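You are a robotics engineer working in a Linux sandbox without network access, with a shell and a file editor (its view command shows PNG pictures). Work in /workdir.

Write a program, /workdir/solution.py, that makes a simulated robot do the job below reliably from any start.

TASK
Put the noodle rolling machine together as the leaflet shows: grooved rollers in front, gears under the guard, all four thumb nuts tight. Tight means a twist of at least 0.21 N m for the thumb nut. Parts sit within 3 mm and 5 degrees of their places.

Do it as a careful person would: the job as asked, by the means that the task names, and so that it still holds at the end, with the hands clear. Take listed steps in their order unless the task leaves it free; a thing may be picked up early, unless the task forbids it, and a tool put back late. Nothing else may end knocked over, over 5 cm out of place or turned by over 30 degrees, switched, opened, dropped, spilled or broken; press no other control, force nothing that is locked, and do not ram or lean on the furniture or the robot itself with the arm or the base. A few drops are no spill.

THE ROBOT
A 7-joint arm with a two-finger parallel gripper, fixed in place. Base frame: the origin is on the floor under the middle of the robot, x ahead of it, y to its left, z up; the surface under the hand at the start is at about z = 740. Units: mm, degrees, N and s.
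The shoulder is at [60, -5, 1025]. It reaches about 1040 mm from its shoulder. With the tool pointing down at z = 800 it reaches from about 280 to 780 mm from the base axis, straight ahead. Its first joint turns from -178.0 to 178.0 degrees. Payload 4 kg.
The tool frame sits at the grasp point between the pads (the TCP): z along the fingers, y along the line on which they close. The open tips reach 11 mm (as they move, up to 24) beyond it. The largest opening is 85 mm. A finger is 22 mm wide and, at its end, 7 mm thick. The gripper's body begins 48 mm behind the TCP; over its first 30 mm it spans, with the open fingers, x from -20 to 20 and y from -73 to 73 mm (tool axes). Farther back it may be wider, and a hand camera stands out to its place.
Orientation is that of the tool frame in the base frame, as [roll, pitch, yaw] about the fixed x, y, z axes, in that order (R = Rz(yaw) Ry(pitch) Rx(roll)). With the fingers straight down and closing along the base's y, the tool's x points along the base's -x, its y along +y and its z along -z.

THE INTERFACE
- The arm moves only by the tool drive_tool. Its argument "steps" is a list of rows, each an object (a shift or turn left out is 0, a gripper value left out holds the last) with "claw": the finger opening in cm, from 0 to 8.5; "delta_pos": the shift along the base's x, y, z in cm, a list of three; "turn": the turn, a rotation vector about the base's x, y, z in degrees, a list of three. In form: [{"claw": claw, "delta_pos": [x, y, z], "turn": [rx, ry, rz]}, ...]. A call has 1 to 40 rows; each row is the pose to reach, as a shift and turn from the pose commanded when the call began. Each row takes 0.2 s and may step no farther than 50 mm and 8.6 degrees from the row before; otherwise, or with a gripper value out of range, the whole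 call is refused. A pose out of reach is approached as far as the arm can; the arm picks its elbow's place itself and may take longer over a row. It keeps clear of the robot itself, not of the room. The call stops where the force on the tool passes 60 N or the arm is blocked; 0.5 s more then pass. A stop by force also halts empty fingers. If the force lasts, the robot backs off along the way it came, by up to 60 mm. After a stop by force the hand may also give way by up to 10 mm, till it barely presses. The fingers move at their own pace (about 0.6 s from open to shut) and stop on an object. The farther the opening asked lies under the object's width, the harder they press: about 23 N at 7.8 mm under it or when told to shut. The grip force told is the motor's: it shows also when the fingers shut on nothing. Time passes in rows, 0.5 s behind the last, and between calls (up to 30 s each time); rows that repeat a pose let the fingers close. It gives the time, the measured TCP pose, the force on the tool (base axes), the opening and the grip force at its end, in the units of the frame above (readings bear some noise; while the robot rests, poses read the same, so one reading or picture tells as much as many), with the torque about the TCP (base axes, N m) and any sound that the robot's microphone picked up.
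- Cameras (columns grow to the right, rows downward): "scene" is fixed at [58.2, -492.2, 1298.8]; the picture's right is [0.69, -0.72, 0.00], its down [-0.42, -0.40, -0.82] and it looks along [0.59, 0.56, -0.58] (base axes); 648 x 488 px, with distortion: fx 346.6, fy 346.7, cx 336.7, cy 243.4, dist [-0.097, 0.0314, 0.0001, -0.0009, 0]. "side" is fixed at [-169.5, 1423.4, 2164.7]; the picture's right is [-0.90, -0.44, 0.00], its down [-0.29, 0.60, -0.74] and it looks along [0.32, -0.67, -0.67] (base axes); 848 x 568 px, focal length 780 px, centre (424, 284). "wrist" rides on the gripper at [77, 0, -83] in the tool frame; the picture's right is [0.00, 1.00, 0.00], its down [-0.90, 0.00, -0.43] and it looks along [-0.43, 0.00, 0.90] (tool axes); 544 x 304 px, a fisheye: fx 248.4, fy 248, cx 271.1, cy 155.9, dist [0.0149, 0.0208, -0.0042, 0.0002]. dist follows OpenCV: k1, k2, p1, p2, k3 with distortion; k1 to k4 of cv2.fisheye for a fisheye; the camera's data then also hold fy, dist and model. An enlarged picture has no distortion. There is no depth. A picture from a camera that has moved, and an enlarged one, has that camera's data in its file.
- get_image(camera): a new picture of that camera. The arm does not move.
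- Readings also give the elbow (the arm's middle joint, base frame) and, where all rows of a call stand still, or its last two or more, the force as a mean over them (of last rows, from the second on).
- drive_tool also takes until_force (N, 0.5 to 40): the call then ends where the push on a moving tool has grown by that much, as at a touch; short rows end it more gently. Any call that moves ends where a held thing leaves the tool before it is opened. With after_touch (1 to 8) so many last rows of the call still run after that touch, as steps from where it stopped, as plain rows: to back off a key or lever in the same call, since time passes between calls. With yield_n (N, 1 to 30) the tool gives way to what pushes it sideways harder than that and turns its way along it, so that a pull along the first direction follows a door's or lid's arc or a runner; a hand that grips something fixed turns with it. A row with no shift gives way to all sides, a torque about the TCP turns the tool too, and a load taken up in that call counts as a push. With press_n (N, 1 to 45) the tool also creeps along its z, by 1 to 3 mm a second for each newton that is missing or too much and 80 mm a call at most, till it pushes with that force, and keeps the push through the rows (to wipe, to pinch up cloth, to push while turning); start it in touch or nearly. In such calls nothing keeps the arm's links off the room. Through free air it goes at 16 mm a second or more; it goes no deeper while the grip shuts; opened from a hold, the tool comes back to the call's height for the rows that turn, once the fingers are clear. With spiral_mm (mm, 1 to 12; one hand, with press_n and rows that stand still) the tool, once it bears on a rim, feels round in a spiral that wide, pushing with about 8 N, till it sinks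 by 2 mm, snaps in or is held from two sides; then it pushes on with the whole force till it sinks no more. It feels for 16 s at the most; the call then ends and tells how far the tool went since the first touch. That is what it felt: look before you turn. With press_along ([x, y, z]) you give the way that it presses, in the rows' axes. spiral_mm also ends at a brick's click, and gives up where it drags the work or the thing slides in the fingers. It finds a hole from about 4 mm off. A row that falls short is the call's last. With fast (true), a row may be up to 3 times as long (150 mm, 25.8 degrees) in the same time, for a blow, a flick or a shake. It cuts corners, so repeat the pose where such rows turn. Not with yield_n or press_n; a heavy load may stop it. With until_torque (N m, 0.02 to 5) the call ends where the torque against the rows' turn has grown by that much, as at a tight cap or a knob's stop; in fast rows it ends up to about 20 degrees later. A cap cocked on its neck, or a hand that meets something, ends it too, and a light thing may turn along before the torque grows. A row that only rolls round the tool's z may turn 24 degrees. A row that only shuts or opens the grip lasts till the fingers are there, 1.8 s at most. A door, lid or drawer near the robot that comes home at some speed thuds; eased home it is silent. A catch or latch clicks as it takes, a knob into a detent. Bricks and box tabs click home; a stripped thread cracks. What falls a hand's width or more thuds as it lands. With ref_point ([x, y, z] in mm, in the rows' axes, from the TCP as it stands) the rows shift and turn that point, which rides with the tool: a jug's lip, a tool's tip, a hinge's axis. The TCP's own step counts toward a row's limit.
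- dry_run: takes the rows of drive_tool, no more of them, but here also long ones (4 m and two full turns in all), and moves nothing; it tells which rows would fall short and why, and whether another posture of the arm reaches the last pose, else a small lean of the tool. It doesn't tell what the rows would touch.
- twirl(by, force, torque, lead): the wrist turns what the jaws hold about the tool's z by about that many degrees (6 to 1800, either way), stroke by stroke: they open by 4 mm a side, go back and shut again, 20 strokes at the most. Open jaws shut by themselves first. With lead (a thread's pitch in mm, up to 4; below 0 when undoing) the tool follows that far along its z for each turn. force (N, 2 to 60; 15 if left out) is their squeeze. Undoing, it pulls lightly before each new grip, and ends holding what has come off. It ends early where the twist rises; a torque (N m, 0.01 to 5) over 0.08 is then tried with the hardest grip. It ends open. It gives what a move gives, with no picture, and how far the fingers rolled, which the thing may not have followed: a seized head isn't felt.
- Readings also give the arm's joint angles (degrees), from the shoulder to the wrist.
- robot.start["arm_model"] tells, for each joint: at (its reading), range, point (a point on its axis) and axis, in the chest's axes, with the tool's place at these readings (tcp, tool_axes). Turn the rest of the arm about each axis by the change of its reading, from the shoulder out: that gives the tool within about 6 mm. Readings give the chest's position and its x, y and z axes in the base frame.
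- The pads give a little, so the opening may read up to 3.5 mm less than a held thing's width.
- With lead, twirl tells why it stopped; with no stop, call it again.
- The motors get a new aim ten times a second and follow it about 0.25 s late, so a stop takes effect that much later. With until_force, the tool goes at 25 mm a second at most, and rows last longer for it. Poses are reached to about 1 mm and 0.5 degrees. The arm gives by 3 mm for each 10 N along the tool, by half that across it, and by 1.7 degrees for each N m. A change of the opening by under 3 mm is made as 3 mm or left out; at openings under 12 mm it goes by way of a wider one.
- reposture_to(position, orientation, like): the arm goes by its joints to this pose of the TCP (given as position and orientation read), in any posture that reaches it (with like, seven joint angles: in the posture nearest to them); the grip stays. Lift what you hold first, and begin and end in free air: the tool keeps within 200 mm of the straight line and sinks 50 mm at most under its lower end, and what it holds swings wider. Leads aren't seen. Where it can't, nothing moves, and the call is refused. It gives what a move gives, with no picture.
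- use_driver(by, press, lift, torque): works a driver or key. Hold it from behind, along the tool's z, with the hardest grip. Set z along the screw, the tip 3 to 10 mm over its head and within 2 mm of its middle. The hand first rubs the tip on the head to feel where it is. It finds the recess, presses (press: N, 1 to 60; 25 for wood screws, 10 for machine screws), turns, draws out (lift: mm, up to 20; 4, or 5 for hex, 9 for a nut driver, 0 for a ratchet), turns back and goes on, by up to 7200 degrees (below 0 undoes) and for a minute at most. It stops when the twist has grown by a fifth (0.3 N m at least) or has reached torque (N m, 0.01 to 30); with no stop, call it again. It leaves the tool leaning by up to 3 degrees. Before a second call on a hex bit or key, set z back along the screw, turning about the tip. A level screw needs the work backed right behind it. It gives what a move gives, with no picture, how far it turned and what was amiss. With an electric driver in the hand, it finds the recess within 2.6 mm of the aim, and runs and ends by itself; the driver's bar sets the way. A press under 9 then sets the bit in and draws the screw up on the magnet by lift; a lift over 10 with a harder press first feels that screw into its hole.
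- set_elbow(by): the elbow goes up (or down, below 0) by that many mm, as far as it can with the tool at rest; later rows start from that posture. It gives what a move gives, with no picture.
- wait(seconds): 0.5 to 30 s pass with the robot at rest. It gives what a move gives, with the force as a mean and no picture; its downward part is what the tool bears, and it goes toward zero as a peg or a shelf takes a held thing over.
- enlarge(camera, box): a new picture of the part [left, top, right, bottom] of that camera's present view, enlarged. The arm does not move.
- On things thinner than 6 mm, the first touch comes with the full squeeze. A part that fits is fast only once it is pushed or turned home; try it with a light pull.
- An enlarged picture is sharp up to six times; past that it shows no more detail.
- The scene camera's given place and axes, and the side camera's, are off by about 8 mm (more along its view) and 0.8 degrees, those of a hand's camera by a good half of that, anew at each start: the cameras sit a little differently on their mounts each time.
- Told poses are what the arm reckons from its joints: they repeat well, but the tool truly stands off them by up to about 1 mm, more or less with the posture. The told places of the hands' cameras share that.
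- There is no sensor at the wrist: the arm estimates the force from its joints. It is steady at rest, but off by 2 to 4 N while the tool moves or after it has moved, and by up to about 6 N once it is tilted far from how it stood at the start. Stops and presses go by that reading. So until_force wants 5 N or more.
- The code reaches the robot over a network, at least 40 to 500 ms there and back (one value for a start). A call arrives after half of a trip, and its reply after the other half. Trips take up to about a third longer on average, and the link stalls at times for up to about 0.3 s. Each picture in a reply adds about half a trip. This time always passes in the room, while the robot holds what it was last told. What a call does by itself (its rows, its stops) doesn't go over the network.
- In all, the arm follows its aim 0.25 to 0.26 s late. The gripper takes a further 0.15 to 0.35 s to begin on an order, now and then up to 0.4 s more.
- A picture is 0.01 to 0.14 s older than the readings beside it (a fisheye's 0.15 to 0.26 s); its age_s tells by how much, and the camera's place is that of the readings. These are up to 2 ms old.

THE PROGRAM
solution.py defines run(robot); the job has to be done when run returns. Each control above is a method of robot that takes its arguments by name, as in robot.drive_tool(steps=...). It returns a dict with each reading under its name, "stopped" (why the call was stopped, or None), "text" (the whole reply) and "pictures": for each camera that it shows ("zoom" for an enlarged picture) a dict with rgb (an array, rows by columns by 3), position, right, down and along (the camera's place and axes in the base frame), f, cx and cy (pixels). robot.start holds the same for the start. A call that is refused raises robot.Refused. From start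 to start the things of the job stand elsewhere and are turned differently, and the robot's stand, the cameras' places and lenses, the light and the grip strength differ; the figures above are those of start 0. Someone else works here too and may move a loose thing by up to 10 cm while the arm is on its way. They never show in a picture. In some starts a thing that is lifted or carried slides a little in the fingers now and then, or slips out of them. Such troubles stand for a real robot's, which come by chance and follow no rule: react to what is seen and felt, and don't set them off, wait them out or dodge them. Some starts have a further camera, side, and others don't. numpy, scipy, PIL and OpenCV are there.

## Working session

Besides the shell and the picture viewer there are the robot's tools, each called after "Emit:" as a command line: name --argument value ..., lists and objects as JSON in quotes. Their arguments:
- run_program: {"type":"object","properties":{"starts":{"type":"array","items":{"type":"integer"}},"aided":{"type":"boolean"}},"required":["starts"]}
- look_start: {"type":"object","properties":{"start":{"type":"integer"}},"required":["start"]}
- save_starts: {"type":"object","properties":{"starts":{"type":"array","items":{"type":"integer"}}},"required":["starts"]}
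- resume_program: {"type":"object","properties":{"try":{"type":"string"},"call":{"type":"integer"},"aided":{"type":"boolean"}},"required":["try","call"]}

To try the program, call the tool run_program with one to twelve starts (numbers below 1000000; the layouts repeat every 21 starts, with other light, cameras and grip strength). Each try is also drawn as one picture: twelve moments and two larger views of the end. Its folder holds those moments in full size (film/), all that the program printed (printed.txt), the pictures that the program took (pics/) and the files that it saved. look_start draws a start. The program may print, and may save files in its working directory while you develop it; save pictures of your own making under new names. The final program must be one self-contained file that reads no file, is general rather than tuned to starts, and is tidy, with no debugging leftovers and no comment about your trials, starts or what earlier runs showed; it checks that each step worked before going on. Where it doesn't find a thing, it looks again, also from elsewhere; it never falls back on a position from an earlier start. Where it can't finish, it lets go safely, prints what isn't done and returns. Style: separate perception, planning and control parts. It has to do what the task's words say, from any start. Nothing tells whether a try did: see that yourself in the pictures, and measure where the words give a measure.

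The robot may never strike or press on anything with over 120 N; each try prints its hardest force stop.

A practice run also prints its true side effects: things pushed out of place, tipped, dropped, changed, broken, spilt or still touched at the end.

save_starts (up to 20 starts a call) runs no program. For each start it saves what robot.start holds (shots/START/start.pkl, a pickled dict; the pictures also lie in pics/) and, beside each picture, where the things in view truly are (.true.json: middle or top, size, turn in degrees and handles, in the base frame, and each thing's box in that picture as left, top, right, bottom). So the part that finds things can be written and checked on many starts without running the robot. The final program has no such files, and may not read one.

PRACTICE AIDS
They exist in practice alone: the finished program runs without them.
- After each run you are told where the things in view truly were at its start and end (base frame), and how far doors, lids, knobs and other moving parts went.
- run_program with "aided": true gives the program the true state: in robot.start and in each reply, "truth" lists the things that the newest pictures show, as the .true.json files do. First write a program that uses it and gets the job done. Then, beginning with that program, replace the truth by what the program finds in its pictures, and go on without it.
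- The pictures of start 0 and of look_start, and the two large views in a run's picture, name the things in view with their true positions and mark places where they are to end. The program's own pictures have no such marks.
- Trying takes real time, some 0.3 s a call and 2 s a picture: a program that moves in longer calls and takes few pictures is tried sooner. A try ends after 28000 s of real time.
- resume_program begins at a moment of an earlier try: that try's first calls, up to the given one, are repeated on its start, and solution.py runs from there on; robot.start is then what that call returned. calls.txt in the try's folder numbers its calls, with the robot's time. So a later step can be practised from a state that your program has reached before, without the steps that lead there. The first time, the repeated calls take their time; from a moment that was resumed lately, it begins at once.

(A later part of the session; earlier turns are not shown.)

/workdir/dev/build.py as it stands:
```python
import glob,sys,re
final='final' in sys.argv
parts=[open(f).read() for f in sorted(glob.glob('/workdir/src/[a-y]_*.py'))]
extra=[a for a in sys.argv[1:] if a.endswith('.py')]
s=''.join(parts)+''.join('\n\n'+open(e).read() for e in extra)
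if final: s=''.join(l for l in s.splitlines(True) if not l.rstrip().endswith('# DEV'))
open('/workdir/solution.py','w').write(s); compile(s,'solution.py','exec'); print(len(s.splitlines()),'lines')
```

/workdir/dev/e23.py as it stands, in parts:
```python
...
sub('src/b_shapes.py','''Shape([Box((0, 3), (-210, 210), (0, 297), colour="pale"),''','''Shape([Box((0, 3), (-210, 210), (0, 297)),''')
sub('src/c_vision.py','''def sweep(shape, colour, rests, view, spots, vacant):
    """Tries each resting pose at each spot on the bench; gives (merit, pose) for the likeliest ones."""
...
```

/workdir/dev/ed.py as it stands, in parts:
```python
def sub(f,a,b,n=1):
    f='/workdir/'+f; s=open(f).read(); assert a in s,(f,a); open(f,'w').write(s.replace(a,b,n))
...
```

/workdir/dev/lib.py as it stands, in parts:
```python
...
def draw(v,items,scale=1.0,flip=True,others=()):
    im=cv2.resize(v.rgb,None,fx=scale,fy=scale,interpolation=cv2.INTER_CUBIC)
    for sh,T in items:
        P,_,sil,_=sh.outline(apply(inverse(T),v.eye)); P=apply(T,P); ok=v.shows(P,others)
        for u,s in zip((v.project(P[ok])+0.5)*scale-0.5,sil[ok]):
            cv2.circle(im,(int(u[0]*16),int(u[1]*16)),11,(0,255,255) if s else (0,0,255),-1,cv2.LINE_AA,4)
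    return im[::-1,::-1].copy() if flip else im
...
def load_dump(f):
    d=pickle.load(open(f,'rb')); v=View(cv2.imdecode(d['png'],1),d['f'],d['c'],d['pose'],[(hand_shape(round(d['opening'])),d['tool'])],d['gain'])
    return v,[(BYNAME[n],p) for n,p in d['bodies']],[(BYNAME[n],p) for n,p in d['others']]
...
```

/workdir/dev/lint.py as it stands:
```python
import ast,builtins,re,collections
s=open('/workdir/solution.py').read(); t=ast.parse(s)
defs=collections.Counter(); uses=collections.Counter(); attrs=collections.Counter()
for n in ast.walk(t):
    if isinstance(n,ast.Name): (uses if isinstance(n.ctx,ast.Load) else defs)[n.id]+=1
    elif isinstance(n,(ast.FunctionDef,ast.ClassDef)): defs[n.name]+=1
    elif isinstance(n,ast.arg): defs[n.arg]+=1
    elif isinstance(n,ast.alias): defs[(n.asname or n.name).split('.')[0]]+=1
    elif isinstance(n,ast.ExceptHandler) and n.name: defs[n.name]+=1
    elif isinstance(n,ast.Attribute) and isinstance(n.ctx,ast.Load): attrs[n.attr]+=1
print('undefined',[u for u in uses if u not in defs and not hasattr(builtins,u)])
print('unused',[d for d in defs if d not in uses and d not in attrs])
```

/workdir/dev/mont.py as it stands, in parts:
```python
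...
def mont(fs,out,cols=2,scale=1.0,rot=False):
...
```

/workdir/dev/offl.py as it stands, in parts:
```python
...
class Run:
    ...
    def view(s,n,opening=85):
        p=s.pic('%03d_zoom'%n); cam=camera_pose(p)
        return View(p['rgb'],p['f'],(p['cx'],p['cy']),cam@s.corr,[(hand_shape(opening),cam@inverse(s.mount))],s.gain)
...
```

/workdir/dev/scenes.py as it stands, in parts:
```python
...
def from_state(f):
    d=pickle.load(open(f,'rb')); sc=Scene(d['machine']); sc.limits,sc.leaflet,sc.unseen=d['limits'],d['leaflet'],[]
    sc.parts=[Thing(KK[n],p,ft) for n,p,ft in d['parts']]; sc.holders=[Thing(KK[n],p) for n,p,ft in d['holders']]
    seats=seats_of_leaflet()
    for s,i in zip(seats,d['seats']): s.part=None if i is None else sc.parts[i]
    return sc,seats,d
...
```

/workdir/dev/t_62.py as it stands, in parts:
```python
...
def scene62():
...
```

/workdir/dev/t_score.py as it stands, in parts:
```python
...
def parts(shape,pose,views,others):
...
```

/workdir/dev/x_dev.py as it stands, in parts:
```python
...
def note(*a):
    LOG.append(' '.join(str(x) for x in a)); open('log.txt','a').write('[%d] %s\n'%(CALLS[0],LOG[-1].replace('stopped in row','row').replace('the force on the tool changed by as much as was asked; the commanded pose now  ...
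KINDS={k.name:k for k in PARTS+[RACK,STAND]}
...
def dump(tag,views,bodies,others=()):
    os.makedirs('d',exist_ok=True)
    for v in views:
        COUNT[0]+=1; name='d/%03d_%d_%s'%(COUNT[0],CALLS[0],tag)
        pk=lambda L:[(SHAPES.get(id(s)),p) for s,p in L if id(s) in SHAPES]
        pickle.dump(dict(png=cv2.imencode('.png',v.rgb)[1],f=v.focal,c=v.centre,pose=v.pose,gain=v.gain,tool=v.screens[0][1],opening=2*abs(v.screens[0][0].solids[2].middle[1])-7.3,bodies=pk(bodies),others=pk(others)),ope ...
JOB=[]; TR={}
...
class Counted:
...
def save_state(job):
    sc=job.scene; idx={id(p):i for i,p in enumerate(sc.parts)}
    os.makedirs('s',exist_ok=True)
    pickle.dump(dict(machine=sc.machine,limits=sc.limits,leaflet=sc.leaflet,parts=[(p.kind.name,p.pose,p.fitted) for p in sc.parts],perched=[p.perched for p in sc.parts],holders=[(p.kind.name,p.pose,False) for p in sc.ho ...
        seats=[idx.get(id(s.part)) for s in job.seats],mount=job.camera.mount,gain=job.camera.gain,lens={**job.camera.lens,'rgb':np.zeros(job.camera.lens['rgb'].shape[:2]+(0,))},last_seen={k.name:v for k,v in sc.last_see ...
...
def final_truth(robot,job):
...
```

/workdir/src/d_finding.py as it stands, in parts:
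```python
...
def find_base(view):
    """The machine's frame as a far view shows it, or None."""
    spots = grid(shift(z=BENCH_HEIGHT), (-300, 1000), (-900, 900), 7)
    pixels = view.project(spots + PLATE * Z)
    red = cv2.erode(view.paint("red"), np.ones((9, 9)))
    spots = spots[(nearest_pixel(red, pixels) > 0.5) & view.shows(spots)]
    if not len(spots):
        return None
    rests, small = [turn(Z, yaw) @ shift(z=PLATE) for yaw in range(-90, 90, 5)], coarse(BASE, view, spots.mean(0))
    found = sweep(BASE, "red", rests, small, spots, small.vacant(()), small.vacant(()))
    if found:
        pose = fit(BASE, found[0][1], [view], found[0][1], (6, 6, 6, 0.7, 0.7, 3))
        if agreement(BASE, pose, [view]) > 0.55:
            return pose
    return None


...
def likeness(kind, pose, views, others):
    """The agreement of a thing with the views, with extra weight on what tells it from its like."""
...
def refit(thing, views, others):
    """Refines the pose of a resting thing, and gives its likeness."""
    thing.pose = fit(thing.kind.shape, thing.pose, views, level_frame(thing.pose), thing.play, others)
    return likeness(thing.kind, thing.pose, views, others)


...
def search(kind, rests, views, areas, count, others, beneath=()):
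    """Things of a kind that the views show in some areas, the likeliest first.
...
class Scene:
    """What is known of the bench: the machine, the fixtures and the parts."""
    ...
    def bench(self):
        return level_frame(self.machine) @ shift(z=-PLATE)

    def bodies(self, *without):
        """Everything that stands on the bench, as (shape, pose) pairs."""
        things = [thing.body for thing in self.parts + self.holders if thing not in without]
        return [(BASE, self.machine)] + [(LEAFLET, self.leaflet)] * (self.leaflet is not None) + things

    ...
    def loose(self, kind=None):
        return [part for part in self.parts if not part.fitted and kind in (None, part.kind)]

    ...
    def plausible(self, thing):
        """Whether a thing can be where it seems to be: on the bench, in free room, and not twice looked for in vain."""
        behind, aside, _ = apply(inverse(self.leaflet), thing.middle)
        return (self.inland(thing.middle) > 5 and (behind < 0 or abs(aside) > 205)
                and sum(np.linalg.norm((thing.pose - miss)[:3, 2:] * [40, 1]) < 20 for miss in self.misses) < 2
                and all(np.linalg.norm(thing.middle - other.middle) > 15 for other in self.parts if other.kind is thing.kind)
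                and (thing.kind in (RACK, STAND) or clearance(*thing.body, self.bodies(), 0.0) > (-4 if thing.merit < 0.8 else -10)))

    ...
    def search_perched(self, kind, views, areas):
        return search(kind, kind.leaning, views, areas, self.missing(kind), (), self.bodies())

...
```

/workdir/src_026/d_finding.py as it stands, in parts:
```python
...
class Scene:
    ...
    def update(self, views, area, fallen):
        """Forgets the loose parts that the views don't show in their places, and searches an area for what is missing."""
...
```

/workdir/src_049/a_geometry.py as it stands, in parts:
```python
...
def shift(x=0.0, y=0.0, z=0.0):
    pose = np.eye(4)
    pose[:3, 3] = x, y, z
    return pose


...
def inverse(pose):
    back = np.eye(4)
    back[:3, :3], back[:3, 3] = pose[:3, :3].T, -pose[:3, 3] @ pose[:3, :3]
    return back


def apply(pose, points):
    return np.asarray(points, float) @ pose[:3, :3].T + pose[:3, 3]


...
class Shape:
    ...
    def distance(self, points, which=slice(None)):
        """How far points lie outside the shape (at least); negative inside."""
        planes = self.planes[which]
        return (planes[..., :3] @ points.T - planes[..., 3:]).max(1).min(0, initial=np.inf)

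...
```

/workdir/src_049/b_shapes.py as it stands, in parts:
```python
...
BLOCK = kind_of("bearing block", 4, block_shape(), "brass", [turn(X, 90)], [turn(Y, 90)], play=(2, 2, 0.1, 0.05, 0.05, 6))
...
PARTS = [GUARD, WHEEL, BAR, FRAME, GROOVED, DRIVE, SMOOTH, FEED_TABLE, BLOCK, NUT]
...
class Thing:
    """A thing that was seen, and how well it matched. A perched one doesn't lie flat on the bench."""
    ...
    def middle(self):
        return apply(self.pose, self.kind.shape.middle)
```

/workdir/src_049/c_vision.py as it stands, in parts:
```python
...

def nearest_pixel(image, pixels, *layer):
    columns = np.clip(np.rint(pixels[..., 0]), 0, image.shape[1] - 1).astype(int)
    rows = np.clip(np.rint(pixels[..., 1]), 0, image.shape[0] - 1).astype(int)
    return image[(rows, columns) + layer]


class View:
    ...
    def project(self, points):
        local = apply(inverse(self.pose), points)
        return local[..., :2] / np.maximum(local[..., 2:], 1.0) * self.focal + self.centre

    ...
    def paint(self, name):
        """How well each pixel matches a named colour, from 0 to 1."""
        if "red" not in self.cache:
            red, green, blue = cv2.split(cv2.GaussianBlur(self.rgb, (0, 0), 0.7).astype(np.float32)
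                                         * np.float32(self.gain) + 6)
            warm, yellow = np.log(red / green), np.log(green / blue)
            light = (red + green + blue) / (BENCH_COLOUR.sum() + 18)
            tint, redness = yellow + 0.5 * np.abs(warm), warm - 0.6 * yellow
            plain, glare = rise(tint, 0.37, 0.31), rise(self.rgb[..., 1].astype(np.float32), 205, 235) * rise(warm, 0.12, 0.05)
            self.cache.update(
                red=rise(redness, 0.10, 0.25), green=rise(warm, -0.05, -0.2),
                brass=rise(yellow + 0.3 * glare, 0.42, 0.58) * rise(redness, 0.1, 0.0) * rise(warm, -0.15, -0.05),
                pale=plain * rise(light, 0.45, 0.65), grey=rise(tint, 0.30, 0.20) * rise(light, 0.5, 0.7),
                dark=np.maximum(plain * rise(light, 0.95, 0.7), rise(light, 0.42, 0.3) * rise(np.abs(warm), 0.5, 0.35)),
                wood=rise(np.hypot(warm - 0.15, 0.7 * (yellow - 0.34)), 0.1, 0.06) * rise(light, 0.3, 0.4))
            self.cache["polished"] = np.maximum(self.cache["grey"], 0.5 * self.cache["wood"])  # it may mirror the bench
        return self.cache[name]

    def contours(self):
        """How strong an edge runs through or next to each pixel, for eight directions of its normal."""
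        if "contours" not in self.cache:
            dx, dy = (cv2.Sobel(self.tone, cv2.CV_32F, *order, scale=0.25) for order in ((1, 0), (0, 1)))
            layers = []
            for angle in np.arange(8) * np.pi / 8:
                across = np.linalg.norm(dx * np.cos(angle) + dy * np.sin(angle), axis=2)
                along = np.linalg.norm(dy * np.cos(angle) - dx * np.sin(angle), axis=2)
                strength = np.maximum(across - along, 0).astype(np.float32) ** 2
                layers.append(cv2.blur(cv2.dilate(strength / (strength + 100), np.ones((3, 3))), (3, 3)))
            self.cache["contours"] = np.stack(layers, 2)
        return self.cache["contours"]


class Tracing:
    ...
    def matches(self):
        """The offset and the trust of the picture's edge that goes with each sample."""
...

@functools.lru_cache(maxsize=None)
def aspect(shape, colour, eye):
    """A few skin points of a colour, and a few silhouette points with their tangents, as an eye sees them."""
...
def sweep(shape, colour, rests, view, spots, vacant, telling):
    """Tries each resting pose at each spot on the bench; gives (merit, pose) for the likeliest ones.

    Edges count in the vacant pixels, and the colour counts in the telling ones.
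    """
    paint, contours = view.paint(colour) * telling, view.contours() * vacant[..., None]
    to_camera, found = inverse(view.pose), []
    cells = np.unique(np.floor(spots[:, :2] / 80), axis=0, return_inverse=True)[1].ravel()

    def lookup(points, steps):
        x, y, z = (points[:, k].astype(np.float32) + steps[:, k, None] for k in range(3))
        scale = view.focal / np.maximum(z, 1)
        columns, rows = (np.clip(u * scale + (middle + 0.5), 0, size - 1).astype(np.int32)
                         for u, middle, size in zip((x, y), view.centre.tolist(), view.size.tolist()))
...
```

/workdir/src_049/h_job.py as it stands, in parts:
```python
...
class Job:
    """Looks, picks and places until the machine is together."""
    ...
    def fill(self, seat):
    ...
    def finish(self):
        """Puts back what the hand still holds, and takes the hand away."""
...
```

```bash
cd /workdir/dev; export OMP_NUM_THREADS=1; cat > t_rank.py <<'E'
from scenes import *
groups={}
for f in sorted(glob.glob('/workdir/runs/04[1-7]*/d/*_examine.pkl')): groups.setdefault((f.split('/')[3],os.path.basename(f).split('_')[1]),[]).append(f)
keys=sorted(groups); print(len(keys)); rng=np.random.default_rng(0); rng.shuffle(keys); t00=time.time()
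for key in keys[int(sys.argv[1])::2]:
    if time.time()-t00>330: break
    st=glob.glob(f'/workdir/runs/{key[0]}/s/*.pkl')
    if not st: continue
    sc=from_state(st[0])[0]; L=[load_dump(f) for f in groups[key]]; views=[l[0] for l in L]
    KS={id(k.shape):k for k in PARTS}
    sc.parts=[Thing(KS[id(s)],p) for s,p in L[0][1] if id(s) in KS]
    part=min(sc.parts,key=lambda p:sum(np.linalg.norm(v.project(p.middle[None])[0]-np.array(v.rgb.shape[1::-1])/2) for v in views))
    sc.parts.remove(part); kind=part.kind; part.perched=apply(part.pose,kind.shape.sketch)[:,2].min()>sc.bench[2,3]+2
    lowest=apply(part.pose,kind.shape.sketch)[:,2].min()
    flat,*raised=((shift(*part.middle[:2],h),(-25,25),(-25,25)) for h in (sc.bench[2,3],lowest-8,lowest,lowest+8))
    found=search(kind,sum(kind.rests,[]),views,[flat],1,sc.bodies())+sc.search_perched(kind,views,raised)
    part.merit=refit(part,views,sc.bodies()); c=[t for t in found+[part] if t.merit>0.65 and sc.plausible(t)]
    if not c: print(key,kind.name,'none',flush=True); continue
    al={id(t):likeness(kind,t.pose,views,sc.bodies()) for t in c}
    a=min(c,key=lambda t:0.05*t.perched-t.merit); b=min(c,key=lambda t:0.05*t.perched-al[id(t)])
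    dev=np.abs(kind.shape.distance(apply(inverse(a.pose)@b.pose,kind.shape.sketch))).max()
    print(key,kind.name,len(views),'old %.2f/%.2f p%d new %.2f/%.2f p%d'%(a.merit,al[id(a)],a.perched,b.merit,al[id(b)],b.perched),'dev %.1f'%dev if a is not b else 'same',flush=True)
    if a is not b and dev>2.5: mont([draw(v,[t.body],0.5,False,sc.bodies()) for t in (a,b) for v in views],f'/workdir/pics/rk_{key[0]}_{key[1]}.png',len(views))
E
timeout 500 python t_rank.py 0 > o1.txt 2>&1 & timeout 500 python t_rank.py 1 > o2.txt 2>&1; wait; cat o1.txt o2.txt
```

```text
25
('047_start7', '360') side frame 4 old 0.88/0.88 p1 new 0.87/0.88 p1 dev 0.2
('047_start5', '224') side frame 4 old 0.93/0.86 p1 new 0.86/0.86 p0 dev 0.9
('047_start9', '67') side frame 4 old 0.94/0.88 p1 new 0.91/0.91 p1 dev 0.3
('047_start9', '179') side frame 4 old 0.92/0.89 p1 new 0.91/0.91 p1 dev 0.3
('047_start5', '365') bearing block 4 old 0.99/0.68 p0 new 0.73/0.69 p0 dev 5.3
('047_start10', '457') clamp bar none
('047_start5', '127') side frame 4 old 0.80/0.80 p0 new 0.80/0.80 p0 same
('047_start7', '391') side frame 4 old 0.89/0.89 p1 new 0.89/0.89 p1 same
('047_start7', '113') side frame 4 old 0.84/0.84 p0 new 0.84/0.84 p0 same
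('047_start3', '99') side frame 4 old 0.92/0.83 p1 new 0.87/0.86 p1 dev 0.3
('047_start5', '66') side frame 4 old 0.91/0.90 p1 new 0.91/0.90 p1 dev 0.3
('047_start5', '195') side frame 4 old 0.95/0.83 p1 new 0.85/0.85 p0 dev 0.3
25
('047_start2', '125') side frame 4 old 0.96/0.72 p1 new 0.72/0.72 p1 dev 0.1
('047_start5', '274') bearing block none
('047_start10', '366') bearing block 4 old 0.91/0.79 p0 new 0.80/0.80 p0 dev 0.1
('047_start2', '72') side frame 4 old 0.90/0.78 p1 new 0.79/0.79 p1 dev 0.2
('047_start8', '276') drive roller 4 old 0.88/0.88 p0 new 0.88/0.88 p0 same
('047_start8', '193') smooth roller 4 old 0.87/0.86 p1 new 0.85/0.87 p1 dev 0.8
('041_start38', '186') drive roller 4 old 0.90/0.90 p0 new 0.90/0.90 p0 dev 0.8
('047_start5', '284') side frame 4 old 0.90/0.90 p0 new 0.90/0.90 p0 same
('047_start5', '300') bearing block 4 old 0.83/0.83 p0 new 0.83/0.83 p0 same
('047_start2', '199') side frame 4 old 0.94/0.77 p1 new 0.76/0.76 p0 dev 0.4
('047_start5', '313') bearing block none
('047_start10', '185') bearing block 4 old 0.68/0.65 p1 new 0.68/0.69 p1 dev 0.7
```

View /workdir/pics/rk_047_start5_365.png

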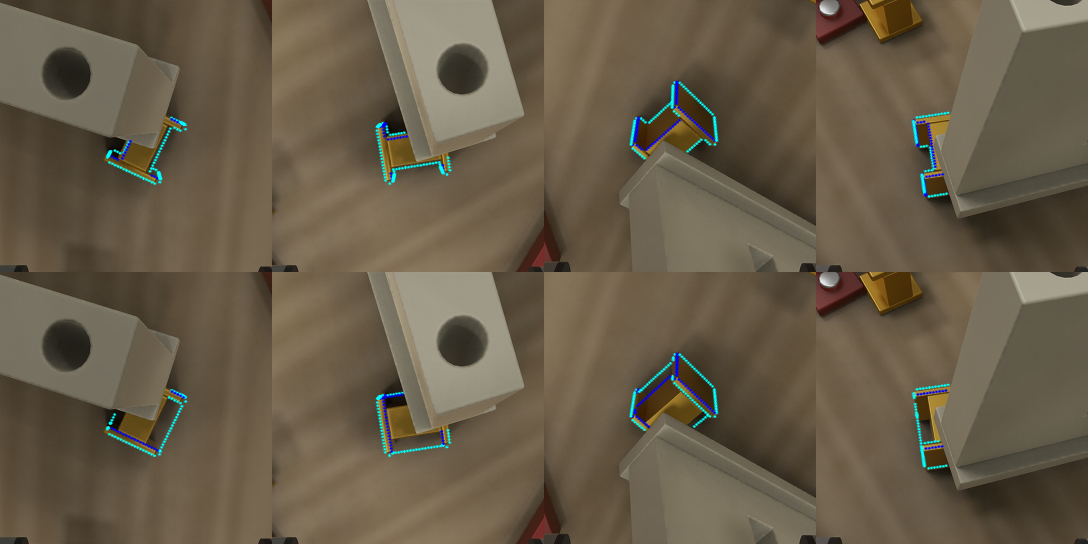

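```bash
cd /workdir; grep -nE "^\[(35[0-9]|36[0-9]|37[0-9]|38[0-9])\]" runs/047_start5/log.txt | cut -c1-220
```

```text
118:[354]   found side frame [ 385.35 -414.85  799.63] 0 True m88
119:[365]   found bearing block [ 359.96 -337.65  751.95] 0 False m99
120:[365]   review [ 385.2  -414.97  787.74] missing []
121:[365] right frame <- side frame [ 385.35 -414.85  799.63] bench w 18 32.0 lean 2 skew 0 t 1227.2
122:[369]   see side frame 0.96 [ 0.81  0.16 -0.97  0.18 -0.17 -0.  ]
123:[371]   at grasp [ 0.14 -0.01 -0.02  0.07 -0.05 -0.12] None
124:[372]   closed 17.9 35.5 [-0.31  0.19 -0.34  0.07 -0.05 -0.12] [ 1.3 -0.6  0.5]
125:[375]   hold 0.97 [-0.24 -0.55  0.73 -0.33  0.56 -0.03] width 17.9 F [ 0.1 -0.5 -3.5]
126:[377]     push left -1.4 off [-0.09  0.7   1.36] F [-1.1 -1.  -3.4] row 10: force
127:[380]   see side frame 0.84 [-1.35 -0.22 -0.07  0.02  0.12  0.32]
128:[380] right frame <- side frame [ 427.86 -416.1   787.67] seat w 18 32.0 lean 0 skew 0 t 1270.1
129:[383]   see side frame 0.89 [ 0.25 -0.22 -0.04  0.03 -0.06  0.03]
130:[385]   at grasp [-0.14  0.04  0.14  0.16 -0.25 -0.35] None
131:[386]   closed 17.9 36.2 [-0.04  0.44 -0.16  0.16 -0.15 -0.25] [-0.2 -1.   2.2]
```

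```bash
cd /workdir; cp src_049/d_finding.py src/d_finding.py; diff -r src src_049; export OMP_NUM_THREADS=1; cd dev; cat > t_62d.py <<'E'
from t_62 import *
r,sc,seats=scene62()
pickle.dump(dict(corr=r.corr,gain=r.gain,machine=sc.machine,limits=sc.limits,leaflet=sc.leaflet,
  parts=[(p.kind.name,p.pose) for p in sc.loose() if p.kind is not BLOCK],holders=[(p.kind.name,p.pose) for p in sc.holders]),open('/workdir/runs/049_start62/hand.pkl','wb'))
print([(p.kind.name,p.middle.round()) for p in sc.loose()])
E
timeout 200 python t_62d.py; cat > x_62.py <<'E'
def run(robot):
    d=pickle.load(open('/workdir/runs/049_start62/hand.pkl','rb'))
    robot=Counted(robot); r=robot.get_image(camera='wrist'); robot.start={**robot.start,**r}
    job=Job(robot); JOB.append(job); job.camera.mount=job.camera.mount@d['corr']; job.camera.gain=d['gain']
    sc=job.scene=Scene(d['machine']); sc.limits,sc.leaflet,sc.unseen=d['limits'],d['leaflet'],[]
    sc.parts=[Thing(KINDS[n],p) for n,p in d['parts']]; sc.holders=[Thing(KINDS[n],p) for n,p in d['holders']]
    for s in job.seats[:9]:
        s.part=Thing(s.kind,sc.machine@s.pose,True); sc.parts.append(s.part)
    sc.last_seen[BLOCK]=np.array([560.,100,850]); sc.unreviewed=[sc.last_seen[BLOCK]]
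    try:
        for seat in job.seats[9:10]:
            save_state(job); job.fill(seat)
        note('DONE')
    except Exception as e:
        note(traceback.format_exc()[-900:]); print('END',repr(e)[:150])
    job.finish()
    final_truth(robot,job)
E
./b.sh x_62.py
```

```text
diff -r src/f_grasps.py src_049/f_grasps.py
109,112d108
< NOOK_GRASPS = {  # by an edge or a corner, for a small part that lies where the fingers hardly reach
<     BLOCK: [grasp for closing, width, approach in ((X, 24.8, -Z), (Y, 22, -Z), (Z, 22, X))
<             for grasp in pinches((0, 0, 11), closing, width, (1, -3, -6), ALL_ROUND, approach, both_ways(6, 12))],
<     NUT: pinches((0, 0, NUT_TOP / 2), Z, NUT_TOP, (0, -5), ALL_ROUND, X, both_ways(8))}
277c273
<     def __init__(self, scene, part, ignored=(), shunned=(), skews=(0,), berth=BERTH, repertoire=GRASPS):
---
>     def __init__(self, scene, part, ignored=(), shunned=(), skews=(0,), berth=BERTH):
279d274
<         self.repertoire = repertoire.get(part.kind, [])
319c314
<                   for grasp in self.repertoire for skew in self.skews
---
>                   for grasp in GRASPS[self.part.kind] for skew in self.skews
430,431c425,426
<     """A move of a part to a free place: with a plain grasp, a skewed one, the wrist close by things, or else by a corner."""
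<     manners = [{}, {"skews": both_ways(15, 30, 42)}, {"berth": 2.0}, {"berth": 2.0, "repertoire": NOOK_GRASPS}]
---
>     """A move of a part to a free place: with a plain grasp, else a skewed one, else one that takes the wrist close by things."""
>     manners = [{}, {"skews": both_ways(15, 30, 42)}, {"berth": 2.0}]
[('gear guard', array([ 611., -168.,  785.])), ('hand wheel', array([ 740., -245.,  782.])), ('clamp bar', array([406., -11., 745.])), ('clamp bar', array([356.,  16., 745.])), ('feed table', array([733., 566., 770.])), ('thumb nut', array([ 510., -140.,  747.])), ('thumb nut', array([461., -56., 747.])), ('thumb nut', array([ 395., -147.,  746.])), ('thumb nut', array([ 369., -256.,  746.])), ('bearing block', array([553.,  89., 766.]))]
2624 lines
```

Emit:
resume_program --try "049_start62" --call 274

```text
start 62: the program ran to its end; ended at 778 s after 67 calls; force stops 0; side effects: none; picture: runs/050_start62/film.png
truly, at the start (base frame, mm): side frame middle [650.0, 42.0, 787.0], turned -56.0 degrees; clamp bar middle [355.0, 16.0, 746.0], turned 0.0 degrees; side frame middle [655.0, -97.0, 787.0], turned -81.0 degrees; clamp bar middle [405.0, -11.0, 746.0], turned 3.0 degrees; grooved roller middle [421.0, 488.0, 764.0], turned -90.0 degrees; grooved roller middle [483.0, 487.0, 764.0], turned -90.0 degrees; smooth roller middle [545.0, 487.0, 764.0], turned -90.0 degrees; drive roller middle [607.0, 502.0, 764.0], turned -90.0 degrees; bearing block middle [638.0, 352.0, 751.0], turned 80.0 degrees; bearing block middle [545.0, -218.0, 751.0], turned -68.0 degrees; bearing block middle [624.0, -225.0, 751.0], turned 21.0 degrees; bearing block middle [494.0, -312.0, 751.0], turned 69.0 degrees; gear guard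 middle [611.0, -168.0, 786.0], turned 93.0 degrees; feed table middle [733.0, 567.0, 771.0], turned -123.0 degrees; hand wheel middle [535.0, 310.0, 782.0], turned 101.0 degrees; thumb nut middle [460.0, -56.0, 747.0], turned -108.0 degrees
truly, at the end (base frame, mm): side frame middle [550.0, 121.0, 801.0], turned -90.0 degrees; clamp bar middle [355.0, 16.0, 746.0], turned 0.0 degrees; side frame middle [550.0, 279.0, 801.0], turned -90.0 degrees; clamp bar middle [405.0, -11.0, 746.0], turned 3.0 degrees; grooved roller middle [520.0, 197.0, 820.0], turned -90.0 degrees; grooved roller middle [519.0, 197.0, 788.0], turned -90.0 degrees; smooth roller middle [580.0, 196.0, 788.0], turned -90.0 degrees; drive roller middle [580.0, 212.0, 820.0], turned -90.0 degrees; bearing block middle [519.0, 120.0, 836.0], turned -90.0 degrees; bearing block middle [579.0, 279.0, 836.0], turned -90.0 degrees; bearing block middle [519.0, 280.0, 836.0], turned 90.0 degrees; bearing block middle [579.0, 121.0, 836.0], turned 90.0 degrees; gear guard middle [611.0, -168.0, 786.0], turned 93.0 degrees; feed table middle [733.0, 567.0, 771.0], turned -123.0 degrees; hand wheel middle [734.0, -235.0, 782.0], turned 120.0 degrees; thumb nut middle [460.0, -56.0, 747.0], turned -108.0 degrees
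```

```bash
cd /workdir; cut -c1-200 runs/050_start62/log.txt; python dev/build.py final; python dev/lint.py; grep -nE "note\(|dump\(|DEV" solution.py; awk 'length>140' solution.py | wc -l; diff solution.py dev/final_049.py; cp solution.py dev/final_051.py; rm -rf src_051; cp -r src src_051
```

```text
[2]   inspect 0.00 [-2.53 -1.32 -0.06  0.    0.   -0.68]
[5]   inspect 0.00 [ 1.33 -1.82  0.02  0.    0.01 -2.58]
[7]   inspect 0.00 [-2.51 -0.47 -0.01 -0.   -0.01  1.95]
[12]   found bearing block [548.91  93.78 755.6 ] 1 True m100
[23]   found bearing block [553.28  89.6  767.83] 2 True m69
[23]   review [560. 100. 850.] missing []
[23] rear right block <- bearing block [553.28  89.6  767.83] bench w 22 36.0 lean 17 skew 0 t 673.9
[27]   see bearing block 0.75 [ 0.24  1.52  0.01 -0.69  4.25  1.43]
[29]   at grasp [ 0.41  0.51 -0.31 -0.16  0.04  0.06] None
[30]   closed 22.0 43.0 [ 0.49  0.53 -0.43 -0.16  0.04  0.06] [2.5 0.8 0.8]
[34]   hold 1.05 [ 2.69  0.89 -0.59  0.34 -2.55  0.64] width 22.0 F [2.4 3.4 0.6]
[36]     push left 3.8 off [ 2.97  0.31 -2.35] F [2.6 0.7 1.3] row 8: force
[39]   see bearing block 0.94 [ 0.31  0.38  0.04 -0.02  0.02 -0.64]
[39] rear right block <- bearing block [579.54 -26.37 749.92] seat w 24.8 38.8 lean 0 skew 0 t 737.8
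[43]   see bearing block 0.95 [-1.77 -1.71 -0.11 -0.04  0.03  0.01]
[45]   at grasp [-0.13 -0.7  -0.37 -0.05  0.23 -0.07] None
[46]   closed 25.2 42.9 [-0.13 -0.7  -0.57 -0.05  0.23 -0.07] [ 0.9 -0.2  1.7]
[50]   hold 1.03 [ 0.27  1.   -0.31  0.54 -0.17  0.33] width 25.2 F [1.5 0.6 0.8]
[51]   machine [-0.64 -0.57 -0.26 -0.02  0.03 -0.11]
[58]   aimed [ 0.37  0.44 -0.07 -0.   -0.28 -0.35]
[59]     push left -0.1 off [-0.02 -0.32  0.13] F [1.6 1.1 0.2] None
[62]   inspect 0.83 [-0.04 -1.18  0.16  0.    0.01 -0.64]
[62] DONE
2506 lines
undefined []
unused ['__init__', '_']
0
1401,1404d1400
< NOOK_GRASPS = {  # by an edge or a corner, for a small part that lies where the fingers hardly reach
<     BLOCK: [grasp for closing, width, approach in ((X, 24.8, -Z), (Y, 22, -Z), (Z, 22, X))
<             for grasp in pinches((0, 0, 11), closing, width, (1, -3, -6), ALL_ROUND, approach, both_ways(6, 12))],
<     NUT: pinches((0, 0, NUT_TOP / 2), Z, NUT_TOP, (0, -5), ALL_ROUND, X, both_ways(8))}
1567c1563
<     def __init__(self, scene, part, ignored=(), shunned=(), skews=(0,), berth=BERTH, repertoire=GRASPS):
---
>     def __init__(self, scene, part, ignored=(), shunned=(), skews=(0,), berth=BERTH):
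1569d1564
<         self.repertoire = repertoire.get(part.kind, [])
1609c1604
<                   for grasp in self.repertoire for skew in self.skews
---
>                   for grasp in GRASPS[self.part.kind] for skew in self.skews
1720,1721c1715,1716
<     """A move of a part to a free place: with a plain grasp, a skewed one, the wrist close by things, or else by a corner."""
<     manners = [{}, {"skews": both_ways(15, 30, 42)}, {"berth": 2.0}, {"berth": 2.0, "repertoire": NOOK_GRASPS}]
---
>     """A move of a part to a free place: with a plain grasp, else a skewed one, else one that takes the wrist close by things."""
>     manners = [{}, {"skews": both_ways(15, 30, 42)}, {"berth": 2.0}]
```

Emit:
run_program --starts '[69,70,71,72,73,74,75,76,77,78]'

```text
start 69: the program ran to its end; ended at 1744 s after 665 calls; force stops 0; side effects: none; picture: runs/051_start69/film.png
truly, at the start (base frame, mm): side frame middle [446.0, -495.0, 787.0], turned 102.0 degrees; clamp bar middle [188.0, -317.0, 746.0], turned -46.0 degrees; side frame middle [297.0, -513.0, 787.0], turned -128.0 degrees; clamp bar middle [235.0, -406.0, 746.0], turned -56.0 degrees; grooved roller middle [569.0, 19.0, 764.0], turned -137.0 degrees; grooved roller middle [611.0, -27.0, 764.0], turned -137.0 degrees; smooth roller middle [653.0, -73.0, 764.0], turned -137.0 degrees; drive roller middle [706.0, -108.0, 764.0], turned -137.0 degrees; bearing block middle [18.0, -518.0, 751.0], turned -15.0 degrees; bearing block middle [145.0, -571.0, 751.0], turned 70.0 degrees; bearing block middle [328.0, -238.0, 751.0], turned -105.0 degrees; bearing block middle [218.0, -593.0, 751.0], turned 3.0 degrees; gear guard middle [402.0, -691.0, 786.0], turned 121.0 degrees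; feed table middle [897.0, -236.0, 771.0], turned 38.0 degrees; hand wheel middle [766.0, -219.0, 786.0], turned -135.0 degrees; thumb nut middle [129.0, -431.0, 747.0], turned -116.0 degrees
truly, at the end (base frame, mm): side frame middle [439.0, -339.0, 801.0], turned 45.0 degrees; clamp bar middle [439.0, -338.0, 854.0], turned -136.0 degrees; side frame middle [551.0, -226.0, 801.0], turned -135.0 degrees; clamp bar middle [551.0, -228.0, 854.0], turned -135.0 degrees; grooved roller middle [471.0, -264.0, 819.0], turned -135.0 degrees; grooved roller middle [470.0, -264.0, 788.0], turned -135.0 degrees; smooth roller middle [514.0, -307.0, 788.0], turned -135.0 degrees; drive roller middle [524.0, -296.0, 819.0], turned -135.0 degrees; bearing block middle [418.0, -317.0, 836.0], turned 45.0 degrees; bearing block middle [529.0, -205.0, 836.0], turned 45.0 degrees; bearing block middle [461.0, -360.0, 836.0], turned 45.0 degrees; bearing block middle [572.0, -248.0, 836.0], turned 45.0 degrees; gear guard middle [417.0, -361.0, 800.0], turned -135.0 degrees; feed table middle [550.0, -338.0, 785.0], turned -135.0 degrees; hand wheel middle [602.0, -218.0, 819.0], turned -135.0 degrees; thumb nut middle [486.0, -385.0, 868.0], turned -52.0 degrees
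The machine is together.

start 70: the simulator could not run this start; take another

start 71: the simulator could not run this start; take another

start 72: the simulator could not run this start; take another

start 73: the simulator could not run this start; take another

start 74: the simulator could not run this start; take another

start 75: the simulator could not run this start; take another

start 76: the program ran to its end; ended at 1591 s after 635 calls; force stops 0; side effects: none; picture: runs/051_start76/film.png
truly, at the start (base frame, mm): side frame middle [651.0, -125.0, 787.0], turned -91.0 degrees; clamp bar middle [443.0, -68.0, 746.0], turned 19.0 degrees; side frame middle [771.0, -185.0, 787.0], turned -87.0 degrees; clamp bar middle [535.0, -144.0, 746.0], turned 6.0 degrees; grooved roller middle [435.0, 388.0, 764.0], turned -81.0 degrees; grooved roller middle [496.0, 398.0, 764.0], turned -81.0 degrees; smooth roller middle [557.0, 408.0, 764.0], turned -81.0 degrees; drive roller middle [616.0, 433.0, 764.0], turned -81.0 degrees; bearing block middle [737.0, 152.0, 751.0], turned -57.0 degrees; bearing block middle [742.0, 18.0, 751.0], turned 51.0 degrees; bearing block middle [401.0, -405.0, 751.0], turned 17.0 degrees; bearing block middle [476.0, -182.0, 751.0], turned 126.0 degrees; gear guard middle [762.0, -248.0, 786.0], turned 87.0 degrees; feed table middle [792.0, 555.0, 771.0], turned 14.0 degrees; hand wheel middle [781.0, 374.0, 782.0], turned -176.0 degrees; thumb nut middle [449.0, -272.0, 747.0], turned -98.0 degrees
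truly, at the end (base frame, mm): side frame middle [600.0, 179.0, 801.0], turned -90.0 degrees; clamp bar middle [600.0, 21.0, 854.0], turned 90.0 degrees; side frame middle [600.0, 22.0, 801.0], turned -90.0 degrees; clamp bar middle [601.0, 179.0, 854.0], turned 90.0 degrees; grooved roller middle [570.0, 95.0, 819.0], turned -90.0 degrees; grooved roller middle [570.0, 95.0, 788.0], turned -90.0 degrees; smooth roller middle [630.0, 97.0, 788.0], turned -90.0 degrees; drive roller middle [631.0, 112.0, 819.0], turned -90.0 degrees; bearing block middle [631.0, 21.0, 836.0], turned -90.0 degrees; bearing block middle [570.0, 21.0, 836.0], turned 90.0 degrees; bearing block middle [631.0, 178.0, 836.0], turned 90.0 degrees; bearing block middle [570.0, 178.0, 836.0], turned 90.0 degrees; gear guard middle [599.0, -10.0, 800.0], turned -90.0 degrees; feed table middle [677.0, 100.0, 785.0], turned -90.0 degrees; hand wheel middle [631.0, 222.0, 819.0], turned -90.0 degrees; thumb nut middle [666.0, 21.0, 868.0], turned 9.0 degrees
The machine is together.

start 77: the simulator could not run this start; take another

start 78: the simulator could not run this start; take another
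```

```bash
cd /workdir; ls -d runs/051*; for s in 70 71 72 73 74 75 77 78; do echo "== $s"; ls runs/051_start$s 2>/dev/null; tail -2 runs/051_start$s/calls.txt 2>/dev/null; cat runs/051_start$s/printed.txt 2>/dev/null; done; cmp solution.py dev/final_051.py && echo same; df -h /workdir | tail -1
```

```text
runs/051_start69
runs/051_start70
runs/051_start71
runs/051_start72
runs/051_start73
runs/051_start74
runs/051_start75
runs/051_start76
runs/051_start77
runs/051_start78
== 70
pics
printed.txt
solution.py
== 71
pics
printed.txt
solution.py
== 72
pics
printed.txt
solution.py
== 73
pics
printed.txt
solution.py
== 74
pics
printed.txt
solution.py
== 75
pics
printed.txt
solution.py
== 77
pics
printed.txt
solution.py
== 78
pics
printed.txt
solution.py
same
/dev/vda        252G  9.5G   72G  12% /
```

View /workdir/runs/051_start76/film.png

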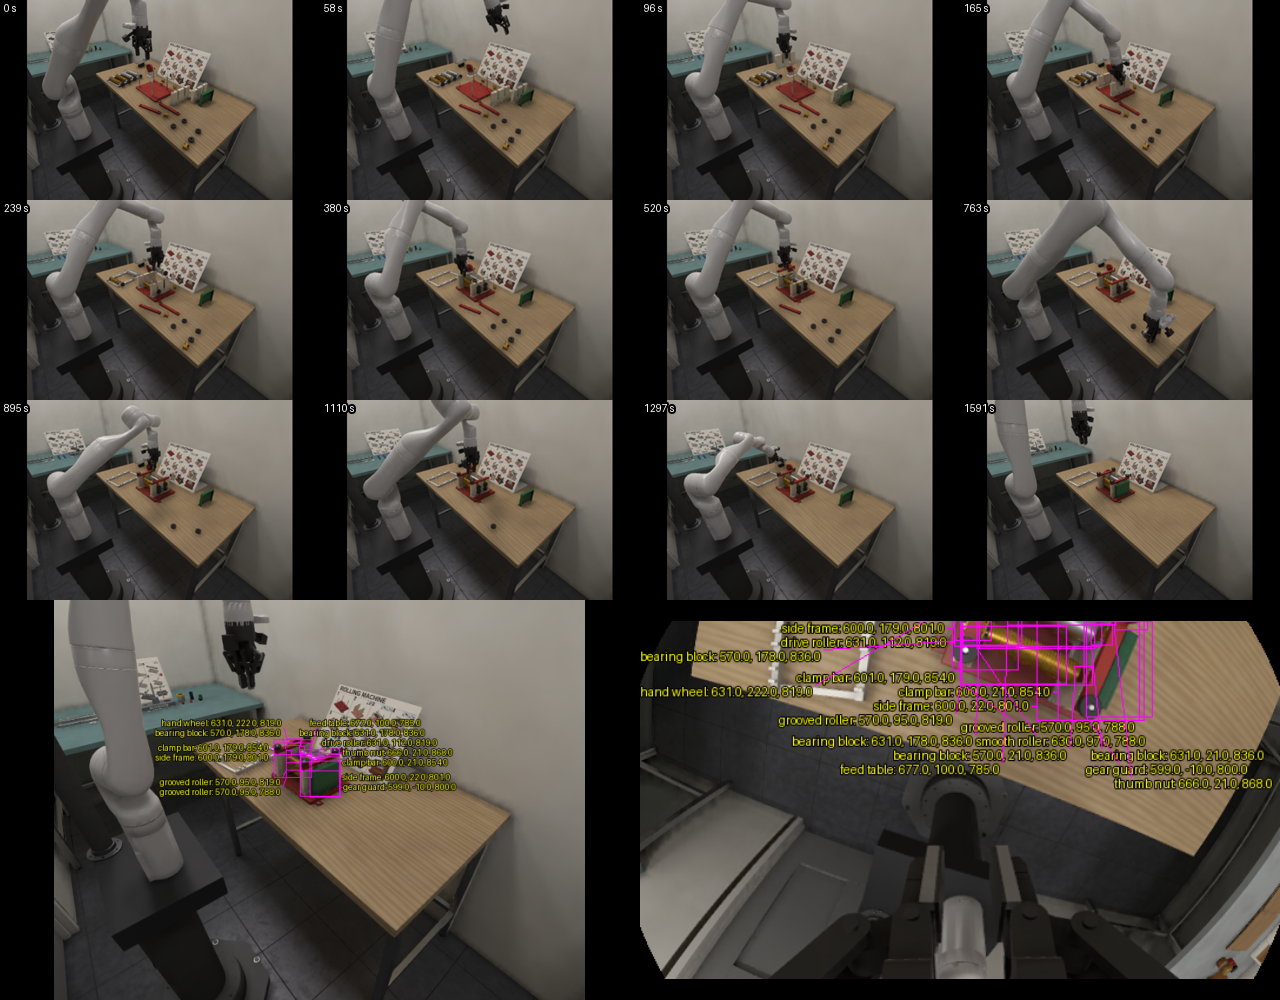

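```bash
cd /workdir; for s in 69 70 71 72 73 74 75 76 77 78; do echo "$s $(ls runs/051_start$s/pics | wc -l) last: $(ls runs/051_start$s/pics | sort -n | tail -1) $(stat -c %y runs/051_start$s/pics | cut -c12-19) $(stat -c %y runs/051_start$s/solution.py | cut -c12-19)"; done; free -m; nproc; dmesg 2>/dev/null | tail -5
```

```text
69 250 last: 726_zoom.png 19:32:48 18:45:26
70 38 last: 054_zoom.png 18:46:30 18:45:36
71 38 last: 051_zoom.png 18:46:22 18:45:27
72 38 last: 051_zoom.png 18:46:25 18:45:27
73 38 last: 055_zoom.png 18:46:29 18:45:26
74 38 last: 051_zoom.png 18:46:42 18:45:47
75 38 last: 049_zoom.png 18:46:32 18:45:37
76 252 last: 695_zoom.png 19:30:45 18:45:37
77 38 last: 051_zoom.png 18:46:45 18:45:47
78 38 last: 052_zoom.png 18:46:33 18:45:37
               total        used        free      shared  buff/cache   available
Mem:            3984         344        3695          13         136        3639
Swap:              0           0           0
2
```

```bash
cd /workdir/dev; export OMP_NUM_THREADS=1; diff -r ../src ../src_051 && echo clean; cat > e32.py <<'E'
from ed import *
sub('src/c_vision.py','''def nearest_pixel(image, pixels, *layer):''','''def nearest_pixel(image, pixels):''')
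sub('src/c_vision.py','''    return image[(rows, columns) + layer]''','''    return image[rows, columns].astype(float)''')
sub('src/c_vision.py','''            self.cache.update(
                red=''','''            matches = dict(
                red=''')
sub('src/c_vision.py','''            self.cache["polished"] = np.maximum(self.cache["grey"], 0.5 * self.cache["wood"])  # it may mirror the bench
''','''            matches["polished"] = np.maximum(matches["grey"], 0.5 * matches["wood"])  # it may mirror the bench
            self.cache.update({colour: match.astype(np.float16) for colour, match in matches.items()})
''')
sub('src/c_vision.py','''        if "contours" not in self.cache:
            dx, dy = (cv2.Sobel(self.tone, cv2.CV_32F, *order, scale=0.25) for order in ((1, 0), (0, 1)))
            layers = []
            for angle in np.arange(8) * np.pi / 8:
                across = np.linalg.norm(dx * np.cos(angle) + dy * np.sin(angle), axis=2)
                along = np.linalg.norm(dy * np.cos(angle) - dx * np.sin(angle), axis=2)
                strength = np.maximum(across - along, 0).astype(np.float32) ** 2
                layers.append(cv2.blur(cv2.dilate(strength / (strength + 100), np.ones((3, 3))), (3, 3)))
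            self.cache["contours"] = np.stack(layers, 2)
        return self.cache["contours"]
''','''        dx, dy = (cv2.Sobel(self.tone, cv2.CV_32F, *order, scale=0.25) for order in ((1, 0), (0, 1)))
        layers = np.empty((*self.rgb.shape[:2], 8), np.float32)
        for k in range(8):
            cos, sin = math.cos(k * math.pi / 8), math.sin(k * math.pi / 8)
            across, along = np.linalg.norm(dx * cos + dy * sin, axis=2), np.linalg.norm(dy * cos - dx * sin, axis=2)
            strength = np.maximum(across - along, 0) ** 2
            layers[..., k] = cv2.blur(cv2.dilate(strength / (strength + 100), np.ones((3, 3))), (3, 3))
        return layers
''')
sub('src/c_vision.py','''view.paint(colour) * telling, view.contours()''','''np.float32(view.paint(colour)) * telling, view.contours()''')
sub('src/c_vision.py','''@functools.lru_cache(maxsize=None)
def aspect(''','''@functools.lru_cache(maxsize=4096)
def aspect(''')
sub('src/d_finding.py','''cv2.erode(view.paint("red"), np.ones((9, 9)))''','''cv2.erode(np.float32(view.paint("red")), np.ones((9, 9)))''')
E
grep -n "nearest_pixel(" ../src/*.py | cut -c1-190; python e32.py; timeout 280 python t_mem2.py 051_start70 new > o1.txt 2>&1 & (time timeout 280 python t_mem2.py 051_start74 new) > o2.txt 2>&1; wait; cat o1.txt o2.txt | cut -c1-200; python - <<'E'
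import pickle,numpy as np
for s in (70,74):
    a,b=(pickle.load(open(f'/tmp/parts_051_start{s}_{t}.pkl','rb')) for t in ('old','new'))
    print(s,len(a),len(b),[(n,round(float(np.abs(p-q).max()),3),round(m-k,3)) for (n,p,m),(n2,q,k) in zip(a,b) if np.abs(p-q).max()>0.01 or n!=n2])
E
```

```text
clean
../src/c_vision.py:14:def nearest_pixel(image, pixels, *layer):
../src/c_vision.py:233:        colours += [nearest_pixel(view.paint("polished" if name == "grey" else name), pixel)
../src/d_finding.py:27:    spots = spots[(nearest_pixel(red, pixels) > 0.5) & view.shows(spots)]
../src/d_finding.py:42:    colours = [nearest_pixel(view.rgb, view.project(spots[view.shows(spots, [(BASE, machine)])])) for view in views]
../src/d_finding.py:76:    wood = sum(nearest_pixel(view.paint("wood"), view.project(spots)) * view.contains(view.project(spots)) for view in views)
../src/d_finding.py:94:            merit = merit + ((nearest_pixel(view.paint(colour), pixels) - 0.5) * view.contains(pixels)).sum(1)
../src/d_finding.py:159:        spots = spots[(nearest_pixel(cv2.dilate(mask, np.ones((reach, reach))), pixels) > 0) & view.contains(pixels)]
start (103, 103)
base (123, 151)
calib 8 8 [ 1.79  2.06 -0.7   0.24  0.16  0.62  1.72 -0.95 -7.27 -0.14  0.14  0.1 ] rms 0.88
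calib 8 8 [-0.    0.02  0.04  0.02  0.01 -0.03  0.06 -0.1  -0.   -0.02 -0.01  0.03] rms 0.81
calib (233, 233) [9, 9, 9, 9, 9, 9, 9, 9] (544, 544, 3)
freed (187, 233)
chart (239, 242) [8, 8, 8, 8, 8, 8, 8, 8]
find (247, 273) [11, 11, 11, 11, 11, 11, 12, 11] {'red': (dtype('float16'), 578), 'green': (dtype('float16'), 578), 'brass': (dtype('float16'), 578), 'pale': (dtype('float16'), 578), 'grey': (dtype('f
freed (247, 273)
aspect cleared (229, 273)
start (103, 103)
base (151, 151)
calib 8 8 [-3.71 -0.18 -7.87  0.85 -0.01 -0.47  0.08 -4.12  4.85 -0.42 -0.05 -0.26] rms 0.98
calib 8 8 [-0.    0.   -0.01 -0.   -0.    0.01 -0.    0.01 -0.    0.    0.   -0.01] rms 0.96
calib (233, 233) [9, 9, 9, 9, 9, 9, 9, 9] (544, 544, 3)
freed (165, 233)
chart (241, 241) [8, 8, 8, 8, 8, 8, 8, 8]
find (248, 276) [11, 11, 11, 11, 11, 11, 12, 11] {'red': (dtype('float16'), 578), 'green': (dtype('float16'), 578), 'brass': (dtype('float16'), 578), 'pale': (dtype('float16'), 578), 'grey': (dtype('f
freed (248, 276)
aspect cleared (248, 276)

real	0m59.483s
user	0m58.292s
sys	0m0.457s
70 19 19 []
74 19 19 []
```

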